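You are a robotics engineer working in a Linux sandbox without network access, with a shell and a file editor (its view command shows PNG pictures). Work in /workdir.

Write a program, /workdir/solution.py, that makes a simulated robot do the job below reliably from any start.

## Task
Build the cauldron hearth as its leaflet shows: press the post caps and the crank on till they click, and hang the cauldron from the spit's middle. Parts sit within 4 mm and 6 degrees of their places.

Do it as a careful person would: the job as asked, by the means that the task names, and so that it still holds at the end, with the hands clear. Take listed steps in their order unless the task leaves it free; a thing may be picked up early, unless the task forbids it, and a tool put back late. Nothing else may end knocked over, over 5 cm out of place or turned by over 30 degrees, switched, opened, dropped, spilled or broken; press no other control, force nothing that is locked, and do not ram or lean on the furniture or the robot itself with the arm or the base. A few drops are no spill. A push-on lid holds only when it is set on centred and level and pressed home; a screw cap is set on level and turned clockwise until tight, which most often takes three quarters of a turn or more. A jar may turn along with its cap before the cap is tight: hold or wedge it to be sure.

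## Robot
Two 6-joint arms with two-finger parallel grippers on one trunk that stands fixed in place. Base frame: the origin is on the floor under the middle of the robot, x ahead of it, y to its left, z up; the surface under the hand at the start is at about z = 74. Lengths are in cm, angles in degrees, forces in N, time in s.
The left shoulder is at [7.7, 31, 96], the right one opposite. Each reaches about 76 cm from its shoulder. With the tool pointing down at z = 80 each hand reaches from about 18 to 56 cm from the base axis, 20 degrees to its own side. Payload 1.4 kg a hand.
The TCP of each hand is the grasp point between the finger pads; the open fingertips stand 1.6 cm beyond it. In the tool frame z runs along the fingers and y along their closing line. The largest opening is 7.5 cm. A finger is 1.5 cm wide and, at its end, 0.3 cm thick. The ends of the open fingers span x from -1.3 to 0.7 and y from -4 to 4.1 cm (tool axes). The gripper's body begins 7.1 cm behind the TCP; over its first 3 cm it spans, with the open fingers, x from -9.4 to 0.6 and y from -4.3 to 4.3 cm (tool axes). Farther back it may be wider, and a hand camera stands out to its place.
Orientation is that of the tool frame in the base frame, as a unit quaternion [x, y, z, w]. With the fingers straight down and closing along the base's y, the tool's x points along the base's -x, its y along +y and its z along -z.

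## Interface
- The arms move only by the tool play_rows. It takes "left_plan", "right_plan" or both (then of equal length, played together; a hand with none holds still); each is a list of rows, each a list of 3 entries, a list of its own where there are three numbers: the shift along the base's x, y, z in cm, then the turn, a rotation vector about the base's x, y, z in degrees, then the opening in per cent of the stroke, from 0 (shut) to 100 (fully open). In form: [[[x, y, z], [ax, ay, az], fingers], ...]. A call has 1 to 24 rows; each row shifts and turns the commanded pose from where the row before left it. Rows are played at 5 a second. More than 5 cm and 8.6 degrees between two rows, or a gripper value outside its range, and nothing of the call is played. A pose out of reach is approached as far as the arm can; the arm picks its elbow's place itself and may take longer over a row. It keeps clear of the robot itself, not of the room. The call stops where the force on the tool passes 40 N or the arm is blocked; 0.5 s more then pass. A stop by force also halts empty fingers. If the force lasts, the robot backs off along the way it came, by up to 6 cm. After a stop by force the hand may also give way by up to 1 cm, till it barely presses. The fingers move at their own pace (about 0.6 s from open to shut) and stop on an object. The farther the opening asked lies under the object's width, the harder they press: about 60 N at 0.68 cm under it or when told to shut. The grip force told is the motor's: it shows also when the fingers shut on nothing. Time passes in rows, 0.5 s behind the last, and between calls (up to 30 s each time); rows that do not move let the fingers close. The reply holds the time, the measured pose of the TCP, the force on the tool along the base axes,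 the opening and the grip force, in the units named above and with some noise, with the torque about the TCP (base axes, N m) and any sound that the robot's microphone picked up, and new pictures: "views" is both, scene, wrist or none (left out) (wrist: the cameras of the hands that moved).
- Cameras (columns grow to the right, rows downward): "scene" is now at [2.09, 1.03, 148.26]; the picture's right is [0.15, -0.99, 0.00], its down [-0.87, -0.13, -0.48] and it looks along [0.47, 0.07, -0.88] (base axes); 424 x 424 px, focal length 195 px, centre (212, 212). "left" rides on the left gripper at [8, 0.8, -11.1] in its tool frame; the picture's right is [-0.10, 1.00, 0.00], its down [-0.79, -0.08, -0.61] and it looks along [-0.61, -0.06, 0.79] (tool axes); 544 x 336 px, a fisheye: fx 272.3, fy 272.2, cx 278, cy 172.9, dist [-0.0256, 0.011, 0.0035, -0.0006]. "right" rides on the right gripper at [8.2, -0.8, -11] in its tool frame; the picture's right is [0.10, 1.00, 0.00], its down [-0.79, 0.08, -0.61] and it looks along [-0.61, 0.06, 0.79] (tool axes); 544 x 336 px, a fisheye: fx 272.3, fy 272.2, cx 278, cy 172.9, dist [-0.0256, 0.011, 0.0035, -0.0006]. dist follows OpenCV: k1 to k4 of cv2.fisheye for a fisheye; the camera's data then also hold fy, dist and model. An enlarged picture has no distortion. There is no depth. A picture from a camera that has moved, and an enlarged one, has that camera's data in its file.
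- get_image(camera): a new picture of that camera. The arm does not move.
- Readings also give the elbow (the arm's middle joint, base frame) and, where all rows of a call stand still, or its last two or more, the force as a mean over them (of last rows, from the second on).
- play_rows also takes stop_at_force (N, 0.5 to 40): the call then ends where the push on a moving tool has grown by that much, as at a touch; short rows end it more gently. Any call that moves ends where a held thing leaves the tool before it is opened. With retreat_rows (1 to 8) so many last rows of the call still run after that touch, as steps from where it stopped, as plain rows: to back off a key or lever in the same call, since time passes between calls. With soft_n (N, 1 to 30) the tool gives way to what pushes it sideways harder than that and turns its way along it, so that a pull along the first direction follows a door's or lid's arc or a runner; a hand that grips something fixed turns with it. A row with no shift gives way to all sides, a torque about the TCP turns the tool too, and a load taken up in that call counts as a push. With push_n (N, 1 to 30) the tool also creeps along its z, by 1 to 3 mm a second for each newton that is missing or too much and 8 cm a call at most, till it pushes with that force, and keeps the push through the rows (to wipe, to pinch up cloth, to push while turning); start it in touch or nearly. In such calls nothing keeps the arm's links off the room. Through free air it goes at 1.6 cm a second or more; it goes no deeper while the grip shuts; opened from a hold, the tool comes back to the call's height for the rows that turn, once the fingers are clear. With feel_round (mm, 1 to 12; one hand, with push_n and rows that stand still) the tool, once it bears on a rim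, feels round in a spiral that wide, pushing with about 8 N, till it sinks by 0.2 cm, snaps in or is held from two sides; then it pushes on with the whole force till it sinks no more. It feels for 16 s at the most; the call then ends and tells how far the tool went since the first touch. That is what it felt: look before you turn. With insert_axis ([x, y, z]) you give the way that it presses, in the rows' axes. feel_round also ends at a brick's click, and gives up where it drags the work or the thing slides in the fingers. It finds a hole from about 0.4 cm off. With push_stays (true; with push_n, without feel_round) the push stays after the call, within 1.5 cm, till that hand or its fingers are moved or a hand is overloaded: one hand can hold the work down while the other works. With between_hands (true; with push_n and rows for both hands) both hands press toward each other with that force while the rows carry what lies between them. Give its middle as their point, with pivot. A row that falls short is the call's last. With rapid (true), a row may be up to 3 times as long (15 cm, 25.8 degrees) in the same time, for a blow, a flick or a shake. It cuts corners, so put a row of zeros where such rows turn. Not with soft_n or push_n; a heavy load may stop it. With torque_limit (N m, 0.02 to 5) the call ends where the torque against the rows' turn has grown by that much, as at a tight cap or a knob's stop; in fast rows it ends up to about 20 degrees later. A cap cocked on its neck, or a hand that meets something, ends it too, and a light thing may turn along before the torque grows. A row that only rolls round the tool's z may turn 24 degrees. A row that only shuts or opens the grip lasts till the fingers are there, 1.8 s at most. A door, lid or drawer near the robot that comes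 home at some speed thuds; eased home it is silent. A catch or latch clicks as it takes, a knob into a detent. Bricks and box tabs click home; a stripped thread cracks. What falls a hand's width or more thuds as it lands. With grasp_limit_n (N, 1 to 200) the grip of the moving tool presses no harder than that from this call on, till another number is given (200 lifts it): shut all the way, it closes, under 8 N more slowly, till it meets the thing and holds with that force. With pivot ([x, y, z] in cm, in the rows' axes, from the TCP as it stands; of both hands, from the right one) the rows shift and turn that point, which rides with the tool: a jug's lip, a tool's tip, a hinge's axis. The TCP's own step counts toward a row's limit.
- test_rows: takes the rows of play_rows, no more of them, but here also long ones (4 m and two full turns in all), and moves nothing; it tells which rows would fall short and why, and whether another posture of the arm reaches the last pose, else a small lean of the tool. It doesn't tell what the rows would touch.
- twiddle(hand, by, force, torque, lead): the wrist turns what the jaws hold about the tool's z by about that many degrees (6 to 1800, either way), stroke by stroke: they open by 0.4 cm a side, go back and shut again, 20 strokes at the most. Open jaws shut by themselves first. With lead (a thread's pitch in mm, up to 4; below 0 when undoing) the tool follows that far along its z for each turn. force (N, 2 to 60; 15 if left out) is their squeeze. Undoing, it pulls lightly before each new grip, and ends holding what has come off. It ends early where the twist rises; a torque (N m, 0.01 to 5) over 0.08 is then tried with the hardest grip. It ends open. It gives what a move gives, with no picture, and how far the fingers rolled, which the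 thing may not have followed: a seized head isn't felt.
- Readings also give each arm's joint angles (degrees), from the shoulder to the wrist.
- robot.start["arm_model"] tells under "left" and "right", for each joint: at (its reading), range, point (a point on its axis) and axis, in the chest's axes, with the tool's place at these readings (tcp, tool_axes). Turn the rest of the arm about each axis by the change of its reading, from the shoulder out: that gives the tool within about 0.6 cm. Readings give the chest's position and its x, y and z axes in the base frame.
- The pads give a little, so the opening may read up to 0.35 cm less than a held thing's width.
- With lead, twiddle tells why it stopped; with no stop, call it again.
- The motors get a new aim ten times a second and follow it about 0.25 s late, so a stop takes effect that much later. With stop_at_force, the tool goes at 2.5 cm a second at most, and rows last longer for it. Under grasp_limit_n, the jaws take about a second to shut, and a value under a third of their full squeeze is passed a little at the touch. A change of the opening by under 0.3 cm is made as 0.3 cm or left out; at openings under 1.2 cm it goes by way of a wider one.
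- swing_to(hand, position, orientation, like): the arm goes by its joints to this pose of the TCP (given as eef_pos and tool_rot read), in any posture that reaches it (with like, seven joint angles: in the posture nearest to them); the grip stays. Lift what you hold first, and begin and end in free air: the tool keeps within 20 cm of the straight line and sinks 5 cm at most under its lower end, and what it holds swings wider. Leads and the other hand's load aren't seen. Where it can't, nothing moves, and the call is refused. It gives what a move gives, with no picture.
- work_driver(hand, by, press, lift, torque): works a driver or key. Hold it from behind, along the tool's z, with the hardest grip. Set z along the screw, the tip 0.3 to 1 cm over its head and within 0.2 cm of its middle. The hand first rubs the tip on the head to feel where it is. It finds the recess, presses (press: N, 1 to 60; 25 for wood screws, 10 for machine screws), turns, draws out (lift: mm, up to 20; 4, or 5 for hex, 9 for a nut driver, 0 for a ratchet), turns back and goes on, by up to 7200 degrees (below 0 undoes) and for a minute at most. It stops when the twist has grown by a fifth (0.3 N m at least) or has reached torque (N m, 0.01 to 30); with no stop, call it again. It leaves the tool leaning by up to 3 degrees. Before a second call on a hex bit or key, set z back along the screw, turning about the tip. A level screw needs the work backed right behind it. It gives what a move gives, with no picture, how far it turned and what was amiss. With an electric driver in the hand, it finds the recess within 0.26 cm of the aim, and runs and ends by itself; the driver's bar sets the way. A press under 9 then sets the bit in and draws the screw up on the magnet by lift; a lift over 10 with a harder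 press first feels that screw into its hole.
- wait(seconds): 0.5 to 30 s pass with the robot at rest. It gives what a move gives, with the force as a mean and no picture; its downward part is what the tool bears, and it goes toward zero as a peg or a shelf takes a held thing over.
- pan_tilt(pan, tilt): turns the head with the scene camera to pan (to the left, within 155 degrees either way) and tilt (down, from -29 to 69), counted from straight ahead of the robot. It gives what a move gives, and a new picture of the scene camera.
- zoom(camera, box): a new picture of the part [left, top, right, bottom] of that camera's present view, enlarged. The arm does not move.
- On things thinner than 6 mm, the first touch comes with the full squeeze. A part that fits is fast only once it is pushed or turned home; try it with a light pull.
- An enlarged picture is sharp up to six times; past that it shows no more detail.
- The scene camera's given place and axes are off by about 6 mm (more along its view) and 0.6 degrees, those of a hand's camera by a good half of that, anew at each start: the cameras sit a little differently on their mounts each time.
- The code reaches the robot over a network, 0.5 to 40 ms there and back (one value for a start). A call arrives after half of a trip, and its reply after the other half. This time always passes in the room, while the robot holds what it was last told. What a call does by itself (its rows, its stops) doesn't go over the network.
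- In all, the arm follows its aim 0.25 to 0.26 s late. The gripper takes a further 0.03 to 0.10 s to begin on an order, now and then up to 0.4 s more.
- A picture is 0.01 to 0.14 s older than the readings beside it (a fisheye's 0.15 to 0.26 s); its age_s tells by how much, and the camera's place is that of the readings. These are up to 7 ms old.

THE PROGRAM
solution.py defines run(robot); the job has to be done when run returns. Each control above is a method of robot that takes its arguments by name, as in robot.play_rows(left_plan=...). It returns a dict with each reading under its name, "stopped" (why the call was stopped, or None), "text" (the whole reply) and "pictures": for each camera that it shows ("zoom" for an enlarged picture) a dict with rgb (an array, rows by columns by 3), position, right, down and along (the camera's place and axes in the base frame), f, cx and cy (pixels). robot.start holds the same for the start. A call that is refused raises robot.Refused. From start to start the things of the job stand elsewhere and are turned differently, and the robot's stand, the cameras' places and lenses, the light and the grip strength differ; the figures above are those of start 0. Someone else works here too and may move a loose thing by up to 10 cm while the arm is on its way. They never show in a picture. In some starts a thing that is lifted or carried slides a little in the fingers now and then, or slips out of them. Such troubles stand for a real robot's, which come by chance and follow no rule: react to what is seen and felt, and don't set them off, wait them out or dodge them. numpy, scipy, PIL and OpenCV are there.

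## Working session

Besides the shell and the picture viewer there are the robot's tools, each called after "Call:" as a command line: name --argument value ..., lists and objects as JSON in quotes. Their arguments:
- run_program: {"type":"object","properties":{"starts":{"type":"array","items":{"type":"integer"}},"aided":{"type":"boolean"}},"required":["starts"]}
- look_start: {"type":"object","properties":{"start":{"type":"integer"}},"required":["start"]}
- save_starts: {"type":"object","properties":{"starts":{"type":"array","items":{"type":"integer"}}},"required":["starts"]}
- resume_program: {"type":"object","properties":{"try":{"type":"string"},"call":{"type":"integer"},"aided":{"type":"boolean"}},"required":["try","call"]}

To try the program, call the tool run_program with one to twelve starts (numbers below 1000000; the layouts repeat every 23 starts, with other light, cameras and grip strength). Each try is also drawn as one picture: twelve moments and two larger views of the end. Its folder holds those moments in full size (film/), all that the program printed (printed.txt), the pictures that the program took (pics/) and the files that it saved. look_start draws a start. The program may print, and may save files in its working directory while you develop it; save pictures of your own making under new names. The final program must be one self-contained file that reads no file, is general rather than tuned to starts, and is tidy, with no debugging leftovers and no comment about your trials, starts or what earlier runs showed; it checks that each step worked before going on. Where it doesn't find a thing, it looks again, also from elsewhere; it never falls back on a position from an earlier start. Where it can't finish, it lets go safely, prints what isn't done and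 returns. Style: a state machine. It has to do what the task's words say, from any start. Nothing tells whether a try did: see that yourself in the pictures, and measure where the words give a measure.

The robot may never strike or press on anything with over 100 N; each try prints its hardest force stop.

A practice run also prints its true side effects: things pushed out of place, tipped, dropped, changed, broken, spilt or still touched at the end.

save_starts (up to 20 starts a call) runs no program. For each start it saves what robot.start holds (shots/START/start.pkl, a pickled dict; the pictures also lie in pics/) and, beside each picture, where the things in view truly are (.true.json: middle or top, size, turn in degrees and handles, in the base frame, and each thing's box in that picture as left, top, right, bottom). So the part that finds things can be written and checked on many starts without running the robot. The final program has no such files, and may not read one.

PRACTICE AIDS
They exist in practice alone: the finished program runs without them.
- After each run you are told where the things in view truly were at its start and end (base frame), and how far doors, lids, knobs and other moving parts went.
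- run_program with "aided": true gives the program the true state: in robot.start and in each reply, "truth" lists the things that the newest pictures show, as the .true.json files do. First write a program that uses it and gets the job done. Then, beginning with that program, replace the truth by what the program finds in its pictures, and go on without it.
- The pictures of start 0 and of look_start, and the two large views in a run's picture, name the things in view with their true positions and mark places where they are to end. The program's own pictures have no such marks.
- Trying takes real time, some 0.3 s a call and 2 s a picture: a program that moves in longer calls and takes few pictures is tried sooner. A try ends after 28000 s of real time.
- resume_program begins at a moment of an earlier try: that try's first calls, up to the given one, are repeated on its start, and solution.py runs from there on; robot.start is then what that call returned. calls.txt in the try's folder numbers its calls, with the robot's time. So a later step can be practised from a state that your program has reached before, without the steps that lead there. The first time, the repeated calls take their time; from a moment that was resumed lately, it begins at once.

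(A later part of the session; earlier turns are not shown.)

```bash
cd /workdir; wc -l src/*.py lab/*.py; cat dev.sh
```

```text
[ctx3] Cauldron geometry: leaflet orientation needs hand-vs-pot pitch >=72 deg w/ belly grip (mirror orientation >=56) -> needs handover (camera hits table otherwise).
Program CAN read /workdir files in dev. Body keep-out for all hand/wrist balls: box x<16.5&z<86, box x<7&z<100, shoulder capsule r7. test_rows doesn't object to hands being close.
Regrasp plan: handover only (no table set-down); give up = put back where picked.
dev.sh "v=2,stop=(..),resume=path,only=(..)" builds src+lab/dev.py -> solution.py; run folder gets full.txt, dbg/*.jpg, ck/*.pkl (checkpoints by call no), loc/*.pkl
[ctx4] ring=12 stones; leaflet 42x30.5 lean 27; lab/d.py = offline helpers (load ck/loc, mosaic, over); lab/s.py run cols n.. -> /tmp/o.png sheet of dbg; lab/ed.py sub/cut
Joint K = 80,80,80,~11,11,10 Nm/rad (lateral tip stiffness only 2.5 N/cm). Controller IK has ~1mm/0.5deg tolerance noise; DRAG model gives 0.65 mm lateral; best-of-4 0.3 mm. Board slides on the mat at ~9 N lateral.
    10 src/00_head.py
   256 src/10_geometry.py
   259 src/20_vision.py
    95 src/25_colour.py
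   206 src/30_kit.py
   209 src/35_world.py
   151 src/40_kinematics.py
    53 src/45_hand.py
   122 src/50_space.py
   117 src/55_grips.py
   243 src/60_arm.py
   155 src/65_seats.py
    25 src/68_plan.py
   105 src/70_search.py
   267 src/80_job.py
    67 lab/base.py
    23 lab/d.py
   131 lab/dev.py
    29 lab/e1.py
    21 lab/e10.py
    17 lab/e2.py
    23 lab/e3.py
    34 lab/e4.py
    26 lab/e5.py
    24 lab/e6.py
    21 lab/e7.py
    44 lab/e8.py
     7 lab/e9.py
     6 lab/ed.py
    10 lab/fake.py
    80 lab/lab2.py
    29 lab/off.py
    33 lab/pfit.py
     5 lab/s.py
    33 lab/shapes.py
    15 lab/tr.py
    68 lab/v.py
    13 lab/x1.py
  3032 total
#!/bin/bash
# dev.sh "python dict items"  [extra.py]
cd /workdir; (cat src/*.py lab/dev.py $2; echo "CFG=dict($1)") > solution.py; python3 -m py_compile solution.py
```

```bash
cd /workdir; cat src/80_job.py
```

```text
# ---------------------------------------------------------------- the job

SQUEEZE, LEAN, HARDEST_PUSH = 45, 14, 33


class Job:
    """The state machine: each state is a method that returns the next one."""

    def __init__(self, robot):
        self.world = World(make_kinds())
        self.arms = [Arm(robot, self.world, name) for name in ("left", "right")]
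        self.arms[0].other, self.arms[1].other = self.arms[::-1]
        self.finder = Finder(robot, self.world, self.arms)
        self.seats = make_seats(self.world)
        self.seat = self.part = self.arm = self.grip = self.twin = None
        self.barred, self.setbacks = [], 0

    def run(self, state):
        while state:
            try:
                state = state()
            except Setback as setback:
                print("setback:", setback)
                state = self.recover

    # -- taking stock

    def survey(self):
        return self.calibrate if self.finder.survey() else None

    def calibrate(self):
        for arm in self.arms:
            arm.other.park()
            if not arm.calibrate():
                return None
        return self.inspect

    def inspect(self):
        loose = [part for part in self.world.parts if not part.sure]
        for part in sorted(loose, key=lambda p: (not p.found, p.middle[1])):
            self.finder.find(part)
        return self.choose

    def choose(self):
        self.seat = next((seat for seat in self.seats if not seat.part), None)
        if self.seat is None:
            return self.finish
        spare = [p for p in self.world.parts if p.kind is self.seat.kind and not p.seat]
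        self.part = min(spare, key=lambda p: (not p.found, np.linalg.norm(p.middle - self.seat.T[:3, 3])))
        if not self.part.sure and not self.finder.find(self.part):
            raise Setback(f"the {self.part.kind.name} isn't to be found")
        return self.pick

    # -- taking a part

    def sight(self, arm, parts, point=None):
        """Measure some parts and the hand that looks at them; the first part has to be where it is thought to be."""
        part = parts[0]
        views = [arm.look(part.middle, part.shape.radius + 1.5)]
        if point is not None and np.linalg.norm(point - part.middle) + part.shape.radius > 5:
            views.insert(0, arm.look(point, 3.5))
        backing = arm.refine(views, parts)[1]
        if backing < 0.6 and part is arm.held:
            backing = arm.regain(views)
        if backing < 0.4:
            part.sure = False
            raise Setback(f"the {part.kind.name} isn't where it was")

    def take(self, arm, grips, k, twin):
        """Close in on the part and grip it."""
        part, grip, width = self.part, grips.poses[k, twin], grips.widths[k]
        arm.open(width + TAKE_SLACK)
        arm.travel(part.T @ grip @ shift(0, 0, -grips.stand_offs[k]))
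        self.sight(arm, [part])
        arm.glide(part.T @ grip @ shift(0, 0, -grips.stand_offs[k]), part.T @ grip @ shift(0, 0, -2))
        self.sight(arm, [part])
        arm.settle(part.T @ grip @ shift(0, 0, -1.5), within=0.15)
        arm.glide(part.T @ grip, step=0.5, stop_at_force=10)
        arm.open(0, grasp_limit_n=SQUEEZE)
        arm.play([], 3)
        if not -0.6 < arm.width - width < 0.3:
            part.sure = False
            arm.open(width + TAKE_SLACK)
            arm.glide(arm.hand.T @ shift(0, 0, -grips.stand_offs[k]))
            raise Setback(f"the fingers missed the {part.kind.name}")
        miss = twist(inverse(arm.hand.T) @ part.T @ grip, pose()) * (1, 0, 1, 0, 1, 0)
        part.parent, part.local = arm.hand, nudge(pose(), miss) @ inverse(grip)
        part.doubt, arm.held, self.arm = spread((0.15, 0.08, 0.15), 3), part, arm
        self.grip = width

    def pick(self):
        plan = plan_pick(self.arms, self.part, self.seat, self.barred)
        if plan is None:
            self.part.sure = False
            raise Setback(f"no grip suits the {self.part.kind.name}")
        arm, k, twin = plan
        arm.other.park()
        self.barred.append(self.part.T @ self.part.kind.grips.poses[k, twin])
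        self.take(arm, self.part.kind.grips, k, twin)
        arm.glide(shift(0, 0, 3) @ arm.hand.T, step=0.6, stop_at_force=20)
        return self.carry

    def present_grip(self):
        return Grips(self.part.kind, inverse(self.part.local)[None], np.array([self.grip]), np.zeros(1))

    def carry(self):
        arm, seat = self.arm, self.seat
        self.sight(arm, [self.part])
        grips = self.present_grip()
        (cost,), (seat.turn,), (twin,) = seat.costs(grips, Space(arm, alone=True))
        if cost > PASSING_COST + 4:
            takes = self.part.kind.grips
            costs = seat.costs(takes, Space(arm.other, [self.part], alone=True))[0] + takes.drawbacks
            passing = Handover(arm, grips, np.zeros(1), arm.other, takes, costs)
            if passing.cost + PASSING_COST < cost:
                return lambda: self.hand_over(passing)
            if np.isinf(cost):
                raise Setback(f"the {self.part.kind.name} can't be put on as it is held")
            seat.costs(grips, Space(arm, alone=True))
        arm.other.park()
        arm.travel(seat.course()[-1] @ grips.poses[0, twin])
        return self.hang if isinstance(seat, HookSeat) else self.insert

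    def hand_over(self, passing):
        giver, width, stand_off = self.arm, self.grip, self.present_grip().stand_offs[0]
        giver.travel(passing.offer)
        self.sight(giver, [self.part])
        self.part.doubt = spread(0.3, 1.5)
        self.take(giver.other, passing.takes, *passing.take)
        giver.held = None
        giver.open(width + LEAVE_SLACK + 0.3)
        giver.glide(giver.hand.T @ shift(0, 0, -stand_off - 2))
        giver.park()
        return self.carry

    # -- putting it on

    def aim(self, short, low=None, back=0.0):
        """The hand's pose that has the part so far short of its seat, perhaps leaning toward low and set back."""
        T = self.part.kind.nearest(self.seat.short(short), self.part.T)
        if low is not None:
            tip = carry(T, self.seat.tip)
            T = pose(turn(np.cross(low, self.seat.way), LEAN), tip - back * low) @ shift(-tip) @ T
        return T @ inverse(self.part.local)

    @property
    def tip(self):
        return carry(self.part.local, self.seat.tip)

    def left_to_go(self):
        return float((carry(self.seat.T, self.seat.tip) - carry(self.arm.hand.T, self.tip)) @ self.seat.way)

    def engaged(self):
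        return self.left_to_go() < self.seat.depth - min(0.45, 0.55 * self.seat.depth)

    def sight_seat(self):
        self.sight(self.arm, [self.part] + self.seat.bases, self.seat.watch()[0])

    def lows(self):
        """The sides toward which the part can lean at the opening, the best first."""
        lows = self.seat.lows @ self.seat.T[:3, :3].T
        if not len(lows):
            return []
        hands = np.array([self.aim(self.seat.depth - 0.2, low) for low in lows])
        cost = Space(self.arm, alone=True).cost(hands, self.arm.width, 0.3)
        cost -= 2 * np.abs(unit(lows) @ self.arm.hand.T[:3, 1])
        return [lows[i] for i in np.argsort(cost) if np.isfinite(cost[i])]

    def insert(self):
        arm, seat = self.arm, self.seat
        self.sight_seat()
        lows = self.lows()[:3] or [None]
        for attempt in range(6):
            low = lows[attempt % len(lows)]
            arm.glide(self.aim(seat.depth + 1.3, low, 1))
            for short in (0.7, 0.4):
                self.sight_seat()
                arm.settle(self.aim(seat.depth + short, low, 1), self.tip, 0.1)
            if low is None:
                self.slip_in(attempt)
            else:
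                self.lean_in(low)
            if self.engaged():
                return self.push
            arm.relax()
            arm.glide(shift(-seat.way) @ arm.hand.T)
            self.sight_seat()
        raise Setback(f"the {self.part.kind.name} doesn't go in")

    def slip_in(self, attempt):
        """Go straight in; if the part is held up, rub it to and fro."""
        arm, seat = self.arm, self.seat
        inside = self.aim(max(seat.depth - 0.6, 0))
        arm.bear(self.tip, (inside, 0, 4))
        if not self.engaged():
            sides = circle(2.0, 0, 5, phase=40 * attempt)[[0, 2, 4, 1, 3]] @ turn_onto(EZ, seat.way).T
            for side in sides:
                arm.bear(self.tip, (inside, side, 2), (inside, 0, 2))
                if self.engaged():
                    break

    def lean_in(self, low):
        """Dip the low edge into the opening, slide it up to the wall and stand the part upright."""
        arm, seat, way = self.arm, self.seat, self.seat.way
        side, across = unit(low), unit(np.cross(way, low))
        leaning, upright = self.aim(seat.depth, low), self.aim(seat.depth - 0.3)
        arm.bear(self.tip, (self.aim(seat.depth, low, 1), 0, 2), (self.aim(seat.depth, low, 1), 2.5 * way, 2))
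        arm.bear(self.tip, *[(leaning, 2.5 * way + push * side + rub * across, 2)
                             for push, rub in ((1.5, 0), (2.5, 1), (3, -1), (3, 1), (3, -1), (3, 0))])
        arm.bear(self.tip, (upright, 3.5 * way + 1.5 * side, 8), (self.aim(seat.depth - 0.7), 2.5 * way, 3))

    def push(self):
        """Take the part down to its seat; a cap is pushed till it clicks."""
        arm, seat = self.arm, self.seat
        arm.clicked = False
        while self.left_to_go() > 0.6:
            before = self.left_to_go()
            arm.bear(self.tip, (self.aim(before - 0.5), 0.5 * seat.push * seat.way, 3))
            if before - self.left_to_go() < 0.15:
                break
        arm.bear(self.tip, (self.aim(max(self.left_to_go() - 0.6, 0)), 0, 3))
        self.sight_seat()
        home = self.aim(max(self.left_to_go() - 0.6, 0))
        arm.bear(self.tip, (home, 0, 2), (home, seat.push * seat.way, 2))
        if seat.clicks and seat.way[2] < -0.9:
            for force in range(6, HARDEST_PUSH + 1, 3):
                if not arm.clicked:
                    arm.bear(self.tip, (self.aim(self.left_to_go()), force * seat.way, 2))
        return self.release

    def hang(self):
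        arm, seat = self.arm, self.seat
        for k in range(len(seat.course()) - 1, -1, -1):
            if k > 0:
                self.sight_seat()
            arm.glide(seat.course()[k] @ inverse(self.part.local), step=0.5)
        return self.release

    def release(self):
        arm, part, grips = self.arm, self.part, self.present_grip()
        arm.relax()
        arm.open(self.grip + LEAVE_SLACK)
        arm.held = None
        part.attach(self.world.slab)
        part.doubt = spread(0.15, 2.5)
        arm.glide(arm.hand.T @ shift(0, 0, -grips.stand_offs[0]), step=0.7)
        return self.check

    def check(self):
        seat, part = self.seat, self.part
        self.sight(self.arm, [part] + seat.bases)
        if part.kind.round:
            part.T = part.kind.nearest(part.T, seat.T)
        seat.part, part.seat, self.barred = part, seat, []
        return self.choose

    def recover(self):
        return None

    def finish(self):
        for arm in self.arms:
            arm.park()


def run(robot):
    job = Job(robot)
    job.run(job.survey)
```

```bash
cd /workdir; cat src/60_arm.py src/65_seats.py
```

```text
# ---------------------------------------------------------------- the arms

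class Setback(Exception):
    """A step went wrong; the job takes stock and tries again."""


def camera_pose(picture):
    axes = np.c_[picture["right"], picture["down"], picture["along"]]
    return pose(Rotation.from_matrix(axes).as_matrix(), picture["position"])


# Where a camera looks, in the tool frame, to see past the fingers; and the ways the hand may be turned for it.
PAST_FINGERS = unit((-0.33, 0, 0.94))
GLANCES = np.array([aim(yaw, pitch, roll) for yaw in range(-140, 141, 20) for pitch in range(-15, 61, 15)
                    for roll in range(-30, 31, 15)])

# How far (degrees) each joint trails its command by friction, and for each N m of load.
DRAG = np.array([0.12, 0.3, 0.06, 0.08, 0.14, 0.12])
GIVE = np.degrees(1 / np.array([80, 80, 80, 11, 11, 10]))

# How far a part may slide in the fingers from one look to the next.
SLIDE = spread((0.1, 0.03, 0.1), (0.6, 1.5, 0.6))


class Arm:
    """One arm: where its hand truly is, what it has been told, and what it holds."""

    def __init__(self, robot, world, name):
        self.robot, self.world, self.name = robot, world, name
        self.side = 1 if name == "left" else -1
        self.chain = Chain(self.side)
        self.lens = {key: robot.start["pictures"][name][key] for key in ("f", "cx", "cy")}
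        self.frame_size = np.array(np.shape(robot.start["pictures"][name]["rgb"])[1::-1])
        self.command = self.tool(robot.start)
        mount = inverse(self.command) @ camera_pose(robot.start["pictures"][name])
        self.calibration = Calibration(self.chain, mount)
        self.bias, self.opening = pose(), STROKE
        self.sag, self.heading, self.effort = np.zeros(6), np.zeros(6), np.zeros(3)
        self.held = self.other = None
        self.clicked = False
        self.read(robot.start)
        self.goal = self.q

    def tool(self, reply):
        return pose(Rotation.from_quat(reply[self.name + "_tool_rot"]).as_matrix(), reply[self.name + "_eef_pos"])

    def read(self, reply):
        self.reading, self.width = self.tool(reply), reply[self.name + "_width"]
        self.force = np.array(reply.get(self.name + "_mean force", reply[self.name + "_ft_force"]))
        self.q = self.chain.inverse(self.reading)
        self.hand = Frame(self.bias @ self.calibration.truth(self.q))
        if self.held:
            self.held.parent = self.hand

    def dots(self):
        links, sizes = arm_balls(self.chain, self.q[None])
        return ball_dots(np.r_[links[0], hand_centres(self.hand.T[None], self.width)[0]], np.r_[sizes, BALLS[:, 3]])

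    def load(self):
        return carry(self.held.local, self.held.shape.dots[::6]) if self.held else None

    def screens(self, margin):
        half = self.width / 2 + 0.1
        return [Frame(shift(0, y, 0), self.hand, shape, margin) for y, shape in zip((half, -half, 0), PIECES)]

    # -- moving

    def play(self, commands, rest=2, **options):
        """Play commanded poses and some rows at rest."""
        rows, percent = [], float(np.clip(100 * self.opening / STROKE, 0, 100))
        for T in list(commands) + [None] * rest:
            x = np.zeros(6) if T is None else twist(T, self.command)
            self.command = nudge(self.command, x)
            n = int(max(np.linalg.norm(x[:3]) / 4.8, np.degrees(np.linalg.norm(x[3:])) / 8.3)) + 1
            rows += [[(x[:3] / n).tolist(), np.degrees(x[3:] / n).tolist(), percent]] * n
        for chunk in np.array_split(np.arange(len(rows)), (len(rows) + 23) // 24):
            reply = self.robot.play_rows(**{self.name + "_plan": [rows[i] for i in chunk]}, **options)
            self.read(reply)
            self.clicked |= "click" in reply["text"]
            if reply["stopped"]:
                self.command, self.goal, self.effort = self.chain.forward(self.q + self.sag), self.q, np.zeros(3)
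                raise Setback(reply["stopped"])

    def at_ease(self):
        """Learn each joint's sag from how it has followed its command, now that nothing touches the hand."""
        self.sag += 0.6 * (self.goal - self.q)
        self.goal, self.effort = self.q, np.zeros(3)

    def order(self, q, torques=0.0):
        """The command that takes the joints on to a posture, against their friction, if nothing is in the way."""
        if leeway(q) < -2:
            raise Setback("a pose is out of reach")
        self.heading = np.clip(self.heading + (q - self.goal) / 0.15, -1, 1)
        self.goal = q
        return self.chain.forward(q + self.sag + self.heading * DRAG + torques * GIVE)

    def line(self, poses, step):
        """Commands along straight lines through true poses."""
        commands = []
        for T in poses:
            start = self.bias @ self.calibration.truth(self.goal)
            x = twist(T, start)
            n = int(max(np.linalg.norm(x[:3]), np.degrees(np.linalg.norm(x[3:])) / 2.5) / step) + 1
            way = np.array([nudge(start, x * k / n) for k in range(1, n + 1)])
            commands += map(self.order, self.calibration.posture(inverse(self.bias) @ way))
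        return commands

    def glide(self, *poses, step=1.0, **options):
        """Move straight through free air."""
        self.play(self.line(poses, step), 3, **options)
        self.at_ease()

    def settle(self, T, point=(0, 0, 0), within=0.06, tries=5):
        """Glide to a pose, and again till a point of the tool has come close enough to its place."""
        for _ in range(tries):
            self.glide(T, step=0.6)
            if np.linalg.norm(carry(self.hand.T, point) - carry(T, point)) < within:
                break

    def bear(self, point, *stages):
        """Work in touch. Each stage is a pose to aim at, the force with which a point of the tool
        is to bear on what it meets there, and the rows to take for it."""
        commands, start = [], self.bias @ self.calibration.truth(self.goal)
        for T, force, rows in stages:
            for k in np.arange(1, rows + 1) / rows:
                q = self.calibration.posture(inverse(self.bias) @ nudge(start, k * twist(T, start)))
                commands.append(self.order(q, self.chain.torques(q, point, (1 - k) * self.effort + k * force)))
            start, self.effort = T, force * np.ones(3)
        self.play(commands, 3)

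    def relax(self):
        """Stop bearing on anything, and stay."""
        self.bear((0, 0, 0), (self.hand.T, 0, 1 + int(np.linalg.norm(self.effort) / 4)))

    def travel(self, T, margin=2.0):
        """Go to a pose round whatever is in the way."""
        goal, space = self.calibration.posture(T), Space(self, floor=self.world.headroom())
        path = None
        for room in (margin, margin / 2) if leeway(goal) > -1 else ():
            path = space.route(goal, room) if path is None else path
        if path is None:
            raise Setback("no way leads there")
        self.bias = pose()
        self.play([self.order(q) for q in path])
        self.at_ease()

    def park(self, margin=2.5):
        T = pose(aim(20 * self.side), (26, 42 * self.side, 101))
        if gap(T, self.hand.T)[0] > 4:
            self.travel(T, margin)

    def open(self, width, **options):
        self.opening = min(width, STROKE)
        self.play([], 4, **options)

    # -- looking

    def look(self, point, radius):
        """An enlarged picture of what lies within a radius of a point."""
        camera = Frame(self.calibration.mount, self.hand)
        x, y, z = d = carry(inverse(camera.T), point)
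        f, off_axis = self.lens["f"], max(np.hypot(x, y), 1e-6)
        centre = np.array([self.lens["cx"], self.lens["cy"]]) + f * np.arctan2(off_axis, z) * d[:2] / off_axis
        half = int(np.clip(f * np.arctan2(radius, np.linalg.norm(d)), 50, 160))
        left, top = np.clip(centre, half, self.frame_size - half).astype(int) - half
        box = [int(v) for v in (left, top, left + 2 * half, top + 2 * half)]
        picture = self.robot.zoom(camera=self.name, box=box)["pictures"]["zoom"]
        view = View(self.name, picture, camera, self.screens(0.1) + self.other.screens(0.4))
        view.doubt = self.calibration.doubt(self.q)
        return view

    def viewpoints(self, point, distances, margin, but=()):
        """Poses from which the camera sees a point, the camera's places, and what speaks against each."""
        eye = self.calibration.mount[:3, 3]
        T = np.vstack([pose(GLANCES, point - GLANCES @ (eye + d * PAST_FINGERS)) for d in distances])
        space, eyes = Space(self, alone=True, floor=self.world.headroom()), carry(T, eye)
        cost = space.cost(T, self.width, margin, self.load())
        live = np.isfinite(cost)
        cost[live] += 12 * Space(self, but, alone=True).screened(eyes[live], point, 1.5)
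        cost[live] += np.abs(self.calibration.posture(T[live]) - self.q).max(1) / 100
        return T, eyes, cost + np.repeat(distances, len(GLANCES)) / 4

    def refine(self, views, parts, slack=0.5):
        """Fit the hand and some parts to views just taken; gives the support of the slab and of each part."""
        things, bodies = self.world.things(), [self.world.slab] + parts
        free = [Free(self.hand, views[0].doubt)] + [Free(part, part.doubt) for part in parts]
        for body, variable in zip(bodies, free):
            edges = Edges(views[0], body, things)
            if len(edges) > 25:
                reach = slack * views[0].f / np.linalg.norm(edges.world.mean(0) - views[0].camera.T[:3, 3])
                take_shift([edges], best_shift([edges], reach), variable)
        edges = fit([(view, body) for body in bodies for view in views], free, things, (12, 8, 5, 3, 3))
        self.bias = self.hand.T @ inverse(self.calibration.truth(self.q))
        for part, variable in zip(parts, free[1:]):
            part.doubt = variable.covariance + (SLIDE if part is self.held else spread(0.05, 0.7))
        return [support([e for e in edges if e.body is body]) for body in bodies]

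    def regain(self, views):
        """Find the held part again after it has slid far in the fingers; gives its support."""
        part, things, fits = self.held, self.world.things(), []
        before, pad = part.local, shift(0, 0, 0.7)
        for degrees in (0, 7, -7, 15, -15, 25, -25, 37, -37, 50, -50):
            for outward in (0, 0.7):
                part.local = pad @ pose(turn(EY, degrees), (0, 0, outward)) @ inverse(pad) @ before
                free = Free(part, spread((0.4, 0.05, 0.4), (3, 6, 3)))
                edges = [Edges(views[-1], part, things)]
                take_shift(edges, best_shift(edges, 27), free)
                edges = fit([(view, part) for view in views], [free], things, (12, 8, 5, 3), 150)
                fits.append((support(edges), part.local, free.covariance + SLIDE))
        backing, part.local, part.doubt = max(fits, key=lambda f: f[0])
        return backing

    def calibrate(self):
        """Look at the slab from many postures and learn how the readings differ from the truth."""
        slab, calibration = self.world.slab, self.calibration
        for attempt in range(16):
            known = len(calibration.views)
            if known == 10:
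                break
            margin = 5.0 if known < 2 else 3.0
            T, eyes, cost = self.viewpoints(slab.T[:3, 3], [self.world.rng.uniform(22, 28) + 3 * (known < 2)], margin)
            cost[(eyes - slab.T[:3, 3])[:, 2] < 15] = np.inf
            choice = self.world.rng.permutation(np.flatnonzero(cost < cost.min() + (0.3 if known < 2 else 2.5)))[:60]
            postures = calibration.posture(T[choice])
            news = [calibration.novelty(q) - np.abs(q - self.q).max() / 150 for q in postures]
            self.travel(T[choice[np.argmax(news)]], margin - 1)
            view = self.look(slab.T[:3, 3], 12)
            given, best = view.camera.T, (0.6, None, None)
            for roll in (0, -3, 3) if known < 3 else (0,):
                camera = view.camera = Frame(given)
                free = Free(camera, spread(1, 4))
                camera.T = given @ pose(turn(EZ, roll))
                for reach in (60 if known < 5 else 20, 9):
                    edges = [Edges(view, slab, [])]
                    take_shift(edges, best_shift(edges, reach), free)
                edges = fit([(view, slab)], [free], self.world.things(), (12, 9, 7, 5, 3, 2), 600)
                best = max(best, (support(edges), camera.T, free.covariance), key=lambda b: b[0])
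            if best[1] is not None:
                calibration.learn(self.q, best[1], best[2] / 2)
                self.hand = Frame(calibration.truth(self.q))
        return len(calibration.views) > 5


# ---------------------------------------------------------------- where the parts belong

class Seat:
    """A part's place in the model.

    The part comes in along way (in its own axes). Its tip meets the opening when it has depth left to go;
    it is carried there from stand_off short of its place and pushed in with push newtons. turns are the
    angles about its own z at which it may be put on, each with its drawback. lows are the sides that may
    lead when it has to enter leaning. back is the z of the face on which fingertips may press it home,
    and their opening for that."""

    def __init__(self, kind, base, local, depth, stand_off, way=-EZ, tip=(0, 0, 0), push=3.0, clicks=False,
                 turns=((0, 0.0),), lows=(), back=None):
        self.kind, self.base, self.local, self.part = kind, base, local, None
        self.turns, self.turn, self.lows, self.back = turns, 0, np.reshape(lows, (-1, 3)), back
        self.depth, self.stand_off, self.push, self.clicks = depth, stand_off, push, clicks
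        self.local_way, self.tip = np.array(way, float), np.array(tip, float)
        self.setbacks = 0

    @property
    def bases(self):
        """The parts that it rests on."""
        return [self.base.part] if isinstance(self.base, Seat) else []

    @property
    def T(self):
        if not isinstance(self.base, Seat):
            return self.base.T @ self.local
        nominal = self.base.T
        return (self.base.kind.nearest(self.base.part.T, nominal) if self.base.part else nominal) @ self.turned()

    def turned(self):
        return self.local @ pose(turn(EZ, self.turn))

    @property
    def way(self):
        return self.T[:3, :3] @ self.local_way

    def short(self, distance):
        return shift(-distance * self.way) @ self.T

    def course(self):
        """The part's poses from its place outward."""
        return [self.short(d) for d in (0, self.depth, self.stand_off)]

    def watch(self):
        T = self.course()[-2]
        return carry(T, self.tip), self.way, T

    def miss(self, part):
        """How far (cm) a part lies short of its place and beside it, and by how many degrees it is turned."""
        T = self.kind.nearest(self.T, part.T)
        off = carry(T, self.kind.shape.centre) - part.middle
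        return off @ self.way, np.linalg.norm(np.cross(off, self.way)), gap(T, part.T)[1]

    def holds(self, part):
        short, beside, turned = self.miss(part)
        return np.hypot(short, beside) < 0.33 and turned < 5

    def costs(self, grips, space):
        """For each grip the least that speaks against it here, and the turn and the twin that go with that."""
        costs = []
        for self.turn, drawback in self.turns:
            costs.append(grips.costs(space, self.course(), LEAVE_SLACK, self.watch()) + drawback)
        best = np.hstack(costs).argmin(1)
        return np.hstack(costs).min(1), np.array(self.turns)[best // costs[0].shape[1], 0], best % costs[0].shape[1]


class LogSeat(Seat):
    """A log may roll between the pins; the second goes beside the first, the third on both."""

    def __init__(self, kind, slab, below):
        z, depth = (1.91, 0.5) if len(below) == 2 else (0.7, 1.9)
        super().__init__(kind, slab, pose(ALONG_Y, (*WOODPILE, z)), depth, 5.5 - z, way=EY, push=1.0)
        self.below = below

    @property
    def bases(self):
        return [seat.part for seat in self.below]

    @property
    def T(self):
        across = [log.local[0, 3] - WOODPILE[0] for log in self.bases if log]
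        x = (0.71, -0.71 * np.sign(sum(across) + 1e-9), sum(across) / 2)[len(self.below)]
        return self.base.T @ shift(x, 0, 0) @ self.local

    def holds(self, part):
        x, y, z = np.abs(part.local[:3, 3] - self.local[:3, 3])
        return super().holds(part) if self.below else x < 0.9 and np.hypot(y, z) < 0.3 and self.miss(part)[2] < 20


class SpitSeat(Seat):
    """The spit lies in the forks as the posts happen to lean."""

    def __init__(self, kind, slab, posts):
        super().__init__(kind, slab, pose(ALONG_Y, (RECESS[0], 0, SPIT_HEIGHT)), 1.4, 4.0, way=EY)
        self.posts = posts

    @property
    def bases(self):
        return [seat.part for seat in self.posts]

    @property
    def T(self):
        nominal = self.base.T @ self.local
        if not all(self.bases):
            return nominal
        left, right = (carry(post.T, (0, 0, SPIT_HEIGHT + HOLE_DEPTH)) for post in self.bases)
        return pose(turn_onto(nominal[:3, 2], left - right) @ nominal[:3, :3], (left + right) / 2)


class HookSeat(Seat):
    """The hook leans and passes under the spit, rises behind it, and the pot swings in under it."""

    # From the seat outward: the lean, and the x and z of the spit's axis in the cauldron's frame.
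    COURSE = ((7, 0, HOOK_HEIGHT), (7, 0.05, 8.7), (20, 0.05, 8.7), (40, 0.05, 8.7), (40, 0.25, 8.1), (40, 1.0, 7.8),
              (40, 1.7, 8.3), (40, 1.7, 9.6), (40, 1.1, 10.7), (40, 0, 11.2), (40, -2.0, 11.2), (40, -4.0, 11.0))
    MIRRORED = ((0, 0, HOOK_HEIGHT), (0, 0.05, 8.7), (0, 0.25, 8.1), (0, 1.0, 7.8), (0, 2.5, 7.8), (0, 4.5, 7.8))

    def course(self):
        pivot = self.T @ shift(0, 0, HOOK_HEIGHT)
        return [pivot @ pose(turn(EY, -lean)) @ shift(-x, 0, -z)
                for lean, x, z in (self.MIRRORED if self.turn else self.COURSE)]


def make_seats(world):
    """The seats in the order of the leaflet's steps."""
    kinds, slab = world.kinds, world.slab

    def on_slab(name, place, z, depth, stand_off, R=np.eye(3), **more):
        return Seat(kinds[name], slab, pose(R, (*place, z)), depth, stand_off, **more)

    def on_spit(name, z, depth, **more):
        return Seat(kinds[name], spit, pose(turn(EZ, 90), (0, 0, z)), depth, depth + 2.5, way=EZ, **more)

    logs = []
    for _ in range(3):
        logs.append(LogSeat(kinds["log"], slab, logs[:]))
    corners, rim = rectangle(0.54, 0.72, 0), circle(0.3, 0, 8)
    posts = [on_slab("post", socket, -HOLE_DEPTH, HOLE_DEPTH, 5.0, lows=corners) for socket in SOCKETS]
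    spit = SpitSeat(kinds["spit"], slab, posts)
    hook = inverse(pose(ALONG_Y)) @ pose(turn(EZ, 180), (0, 0, -HOOK_HEIGHT))
    return [on_slab("flame", RECESS, -RECESS_DEPTH, RECESS_DEPTH, 4.5),
            on_slab("ring", RECESS, 0, 2.0 - RECESS_DEPTH, 5.5),
            *logs,
            on_slab("toadstool", TOADSTOOL_HOLE, -HOLE_DEPTH, HOLE_DEPTH, 4.5, lows=rim),
            on_slab("pumpkin", PUMPKIN_HOLE, -HOLE_DEPTH, HOLE_DEPTH, 4.5, lows=rim),
            *posts, spit,
            *[Seat(kinds["cap"], post, shift(0, 0, POST_LENGTH - CAP_DEPTH), CAP_DEPTH, 3.5, clicks=True,
                   back=(1.34, 1.2)) for post in posts],
            on_spit("big gear", -9.23, 2.76, tip=(0, 0, 0.39), push=1.5, back=(-0.39, 3.7)),
            on_spit("little gear", -10.03, 1.96, tip=(0, 0, 0.39), push=1.5, back=(-0.39, 2.2)),
            on_spit("crank", -10.45, 1.15, push=2.5, clicks=True, back=(-1.61, 0),
                    turns=[(a, abs(a) / 45) for a in (0, 45, -45, 90, -90, 135, -135)]),
            HookSeat(kinds["cauldron"], spit, hook, 1.0, 4.0, tip=(0, 0, HOOK_HEIGHT), turns=((0, 0.0), (180, 25.0)))]
```

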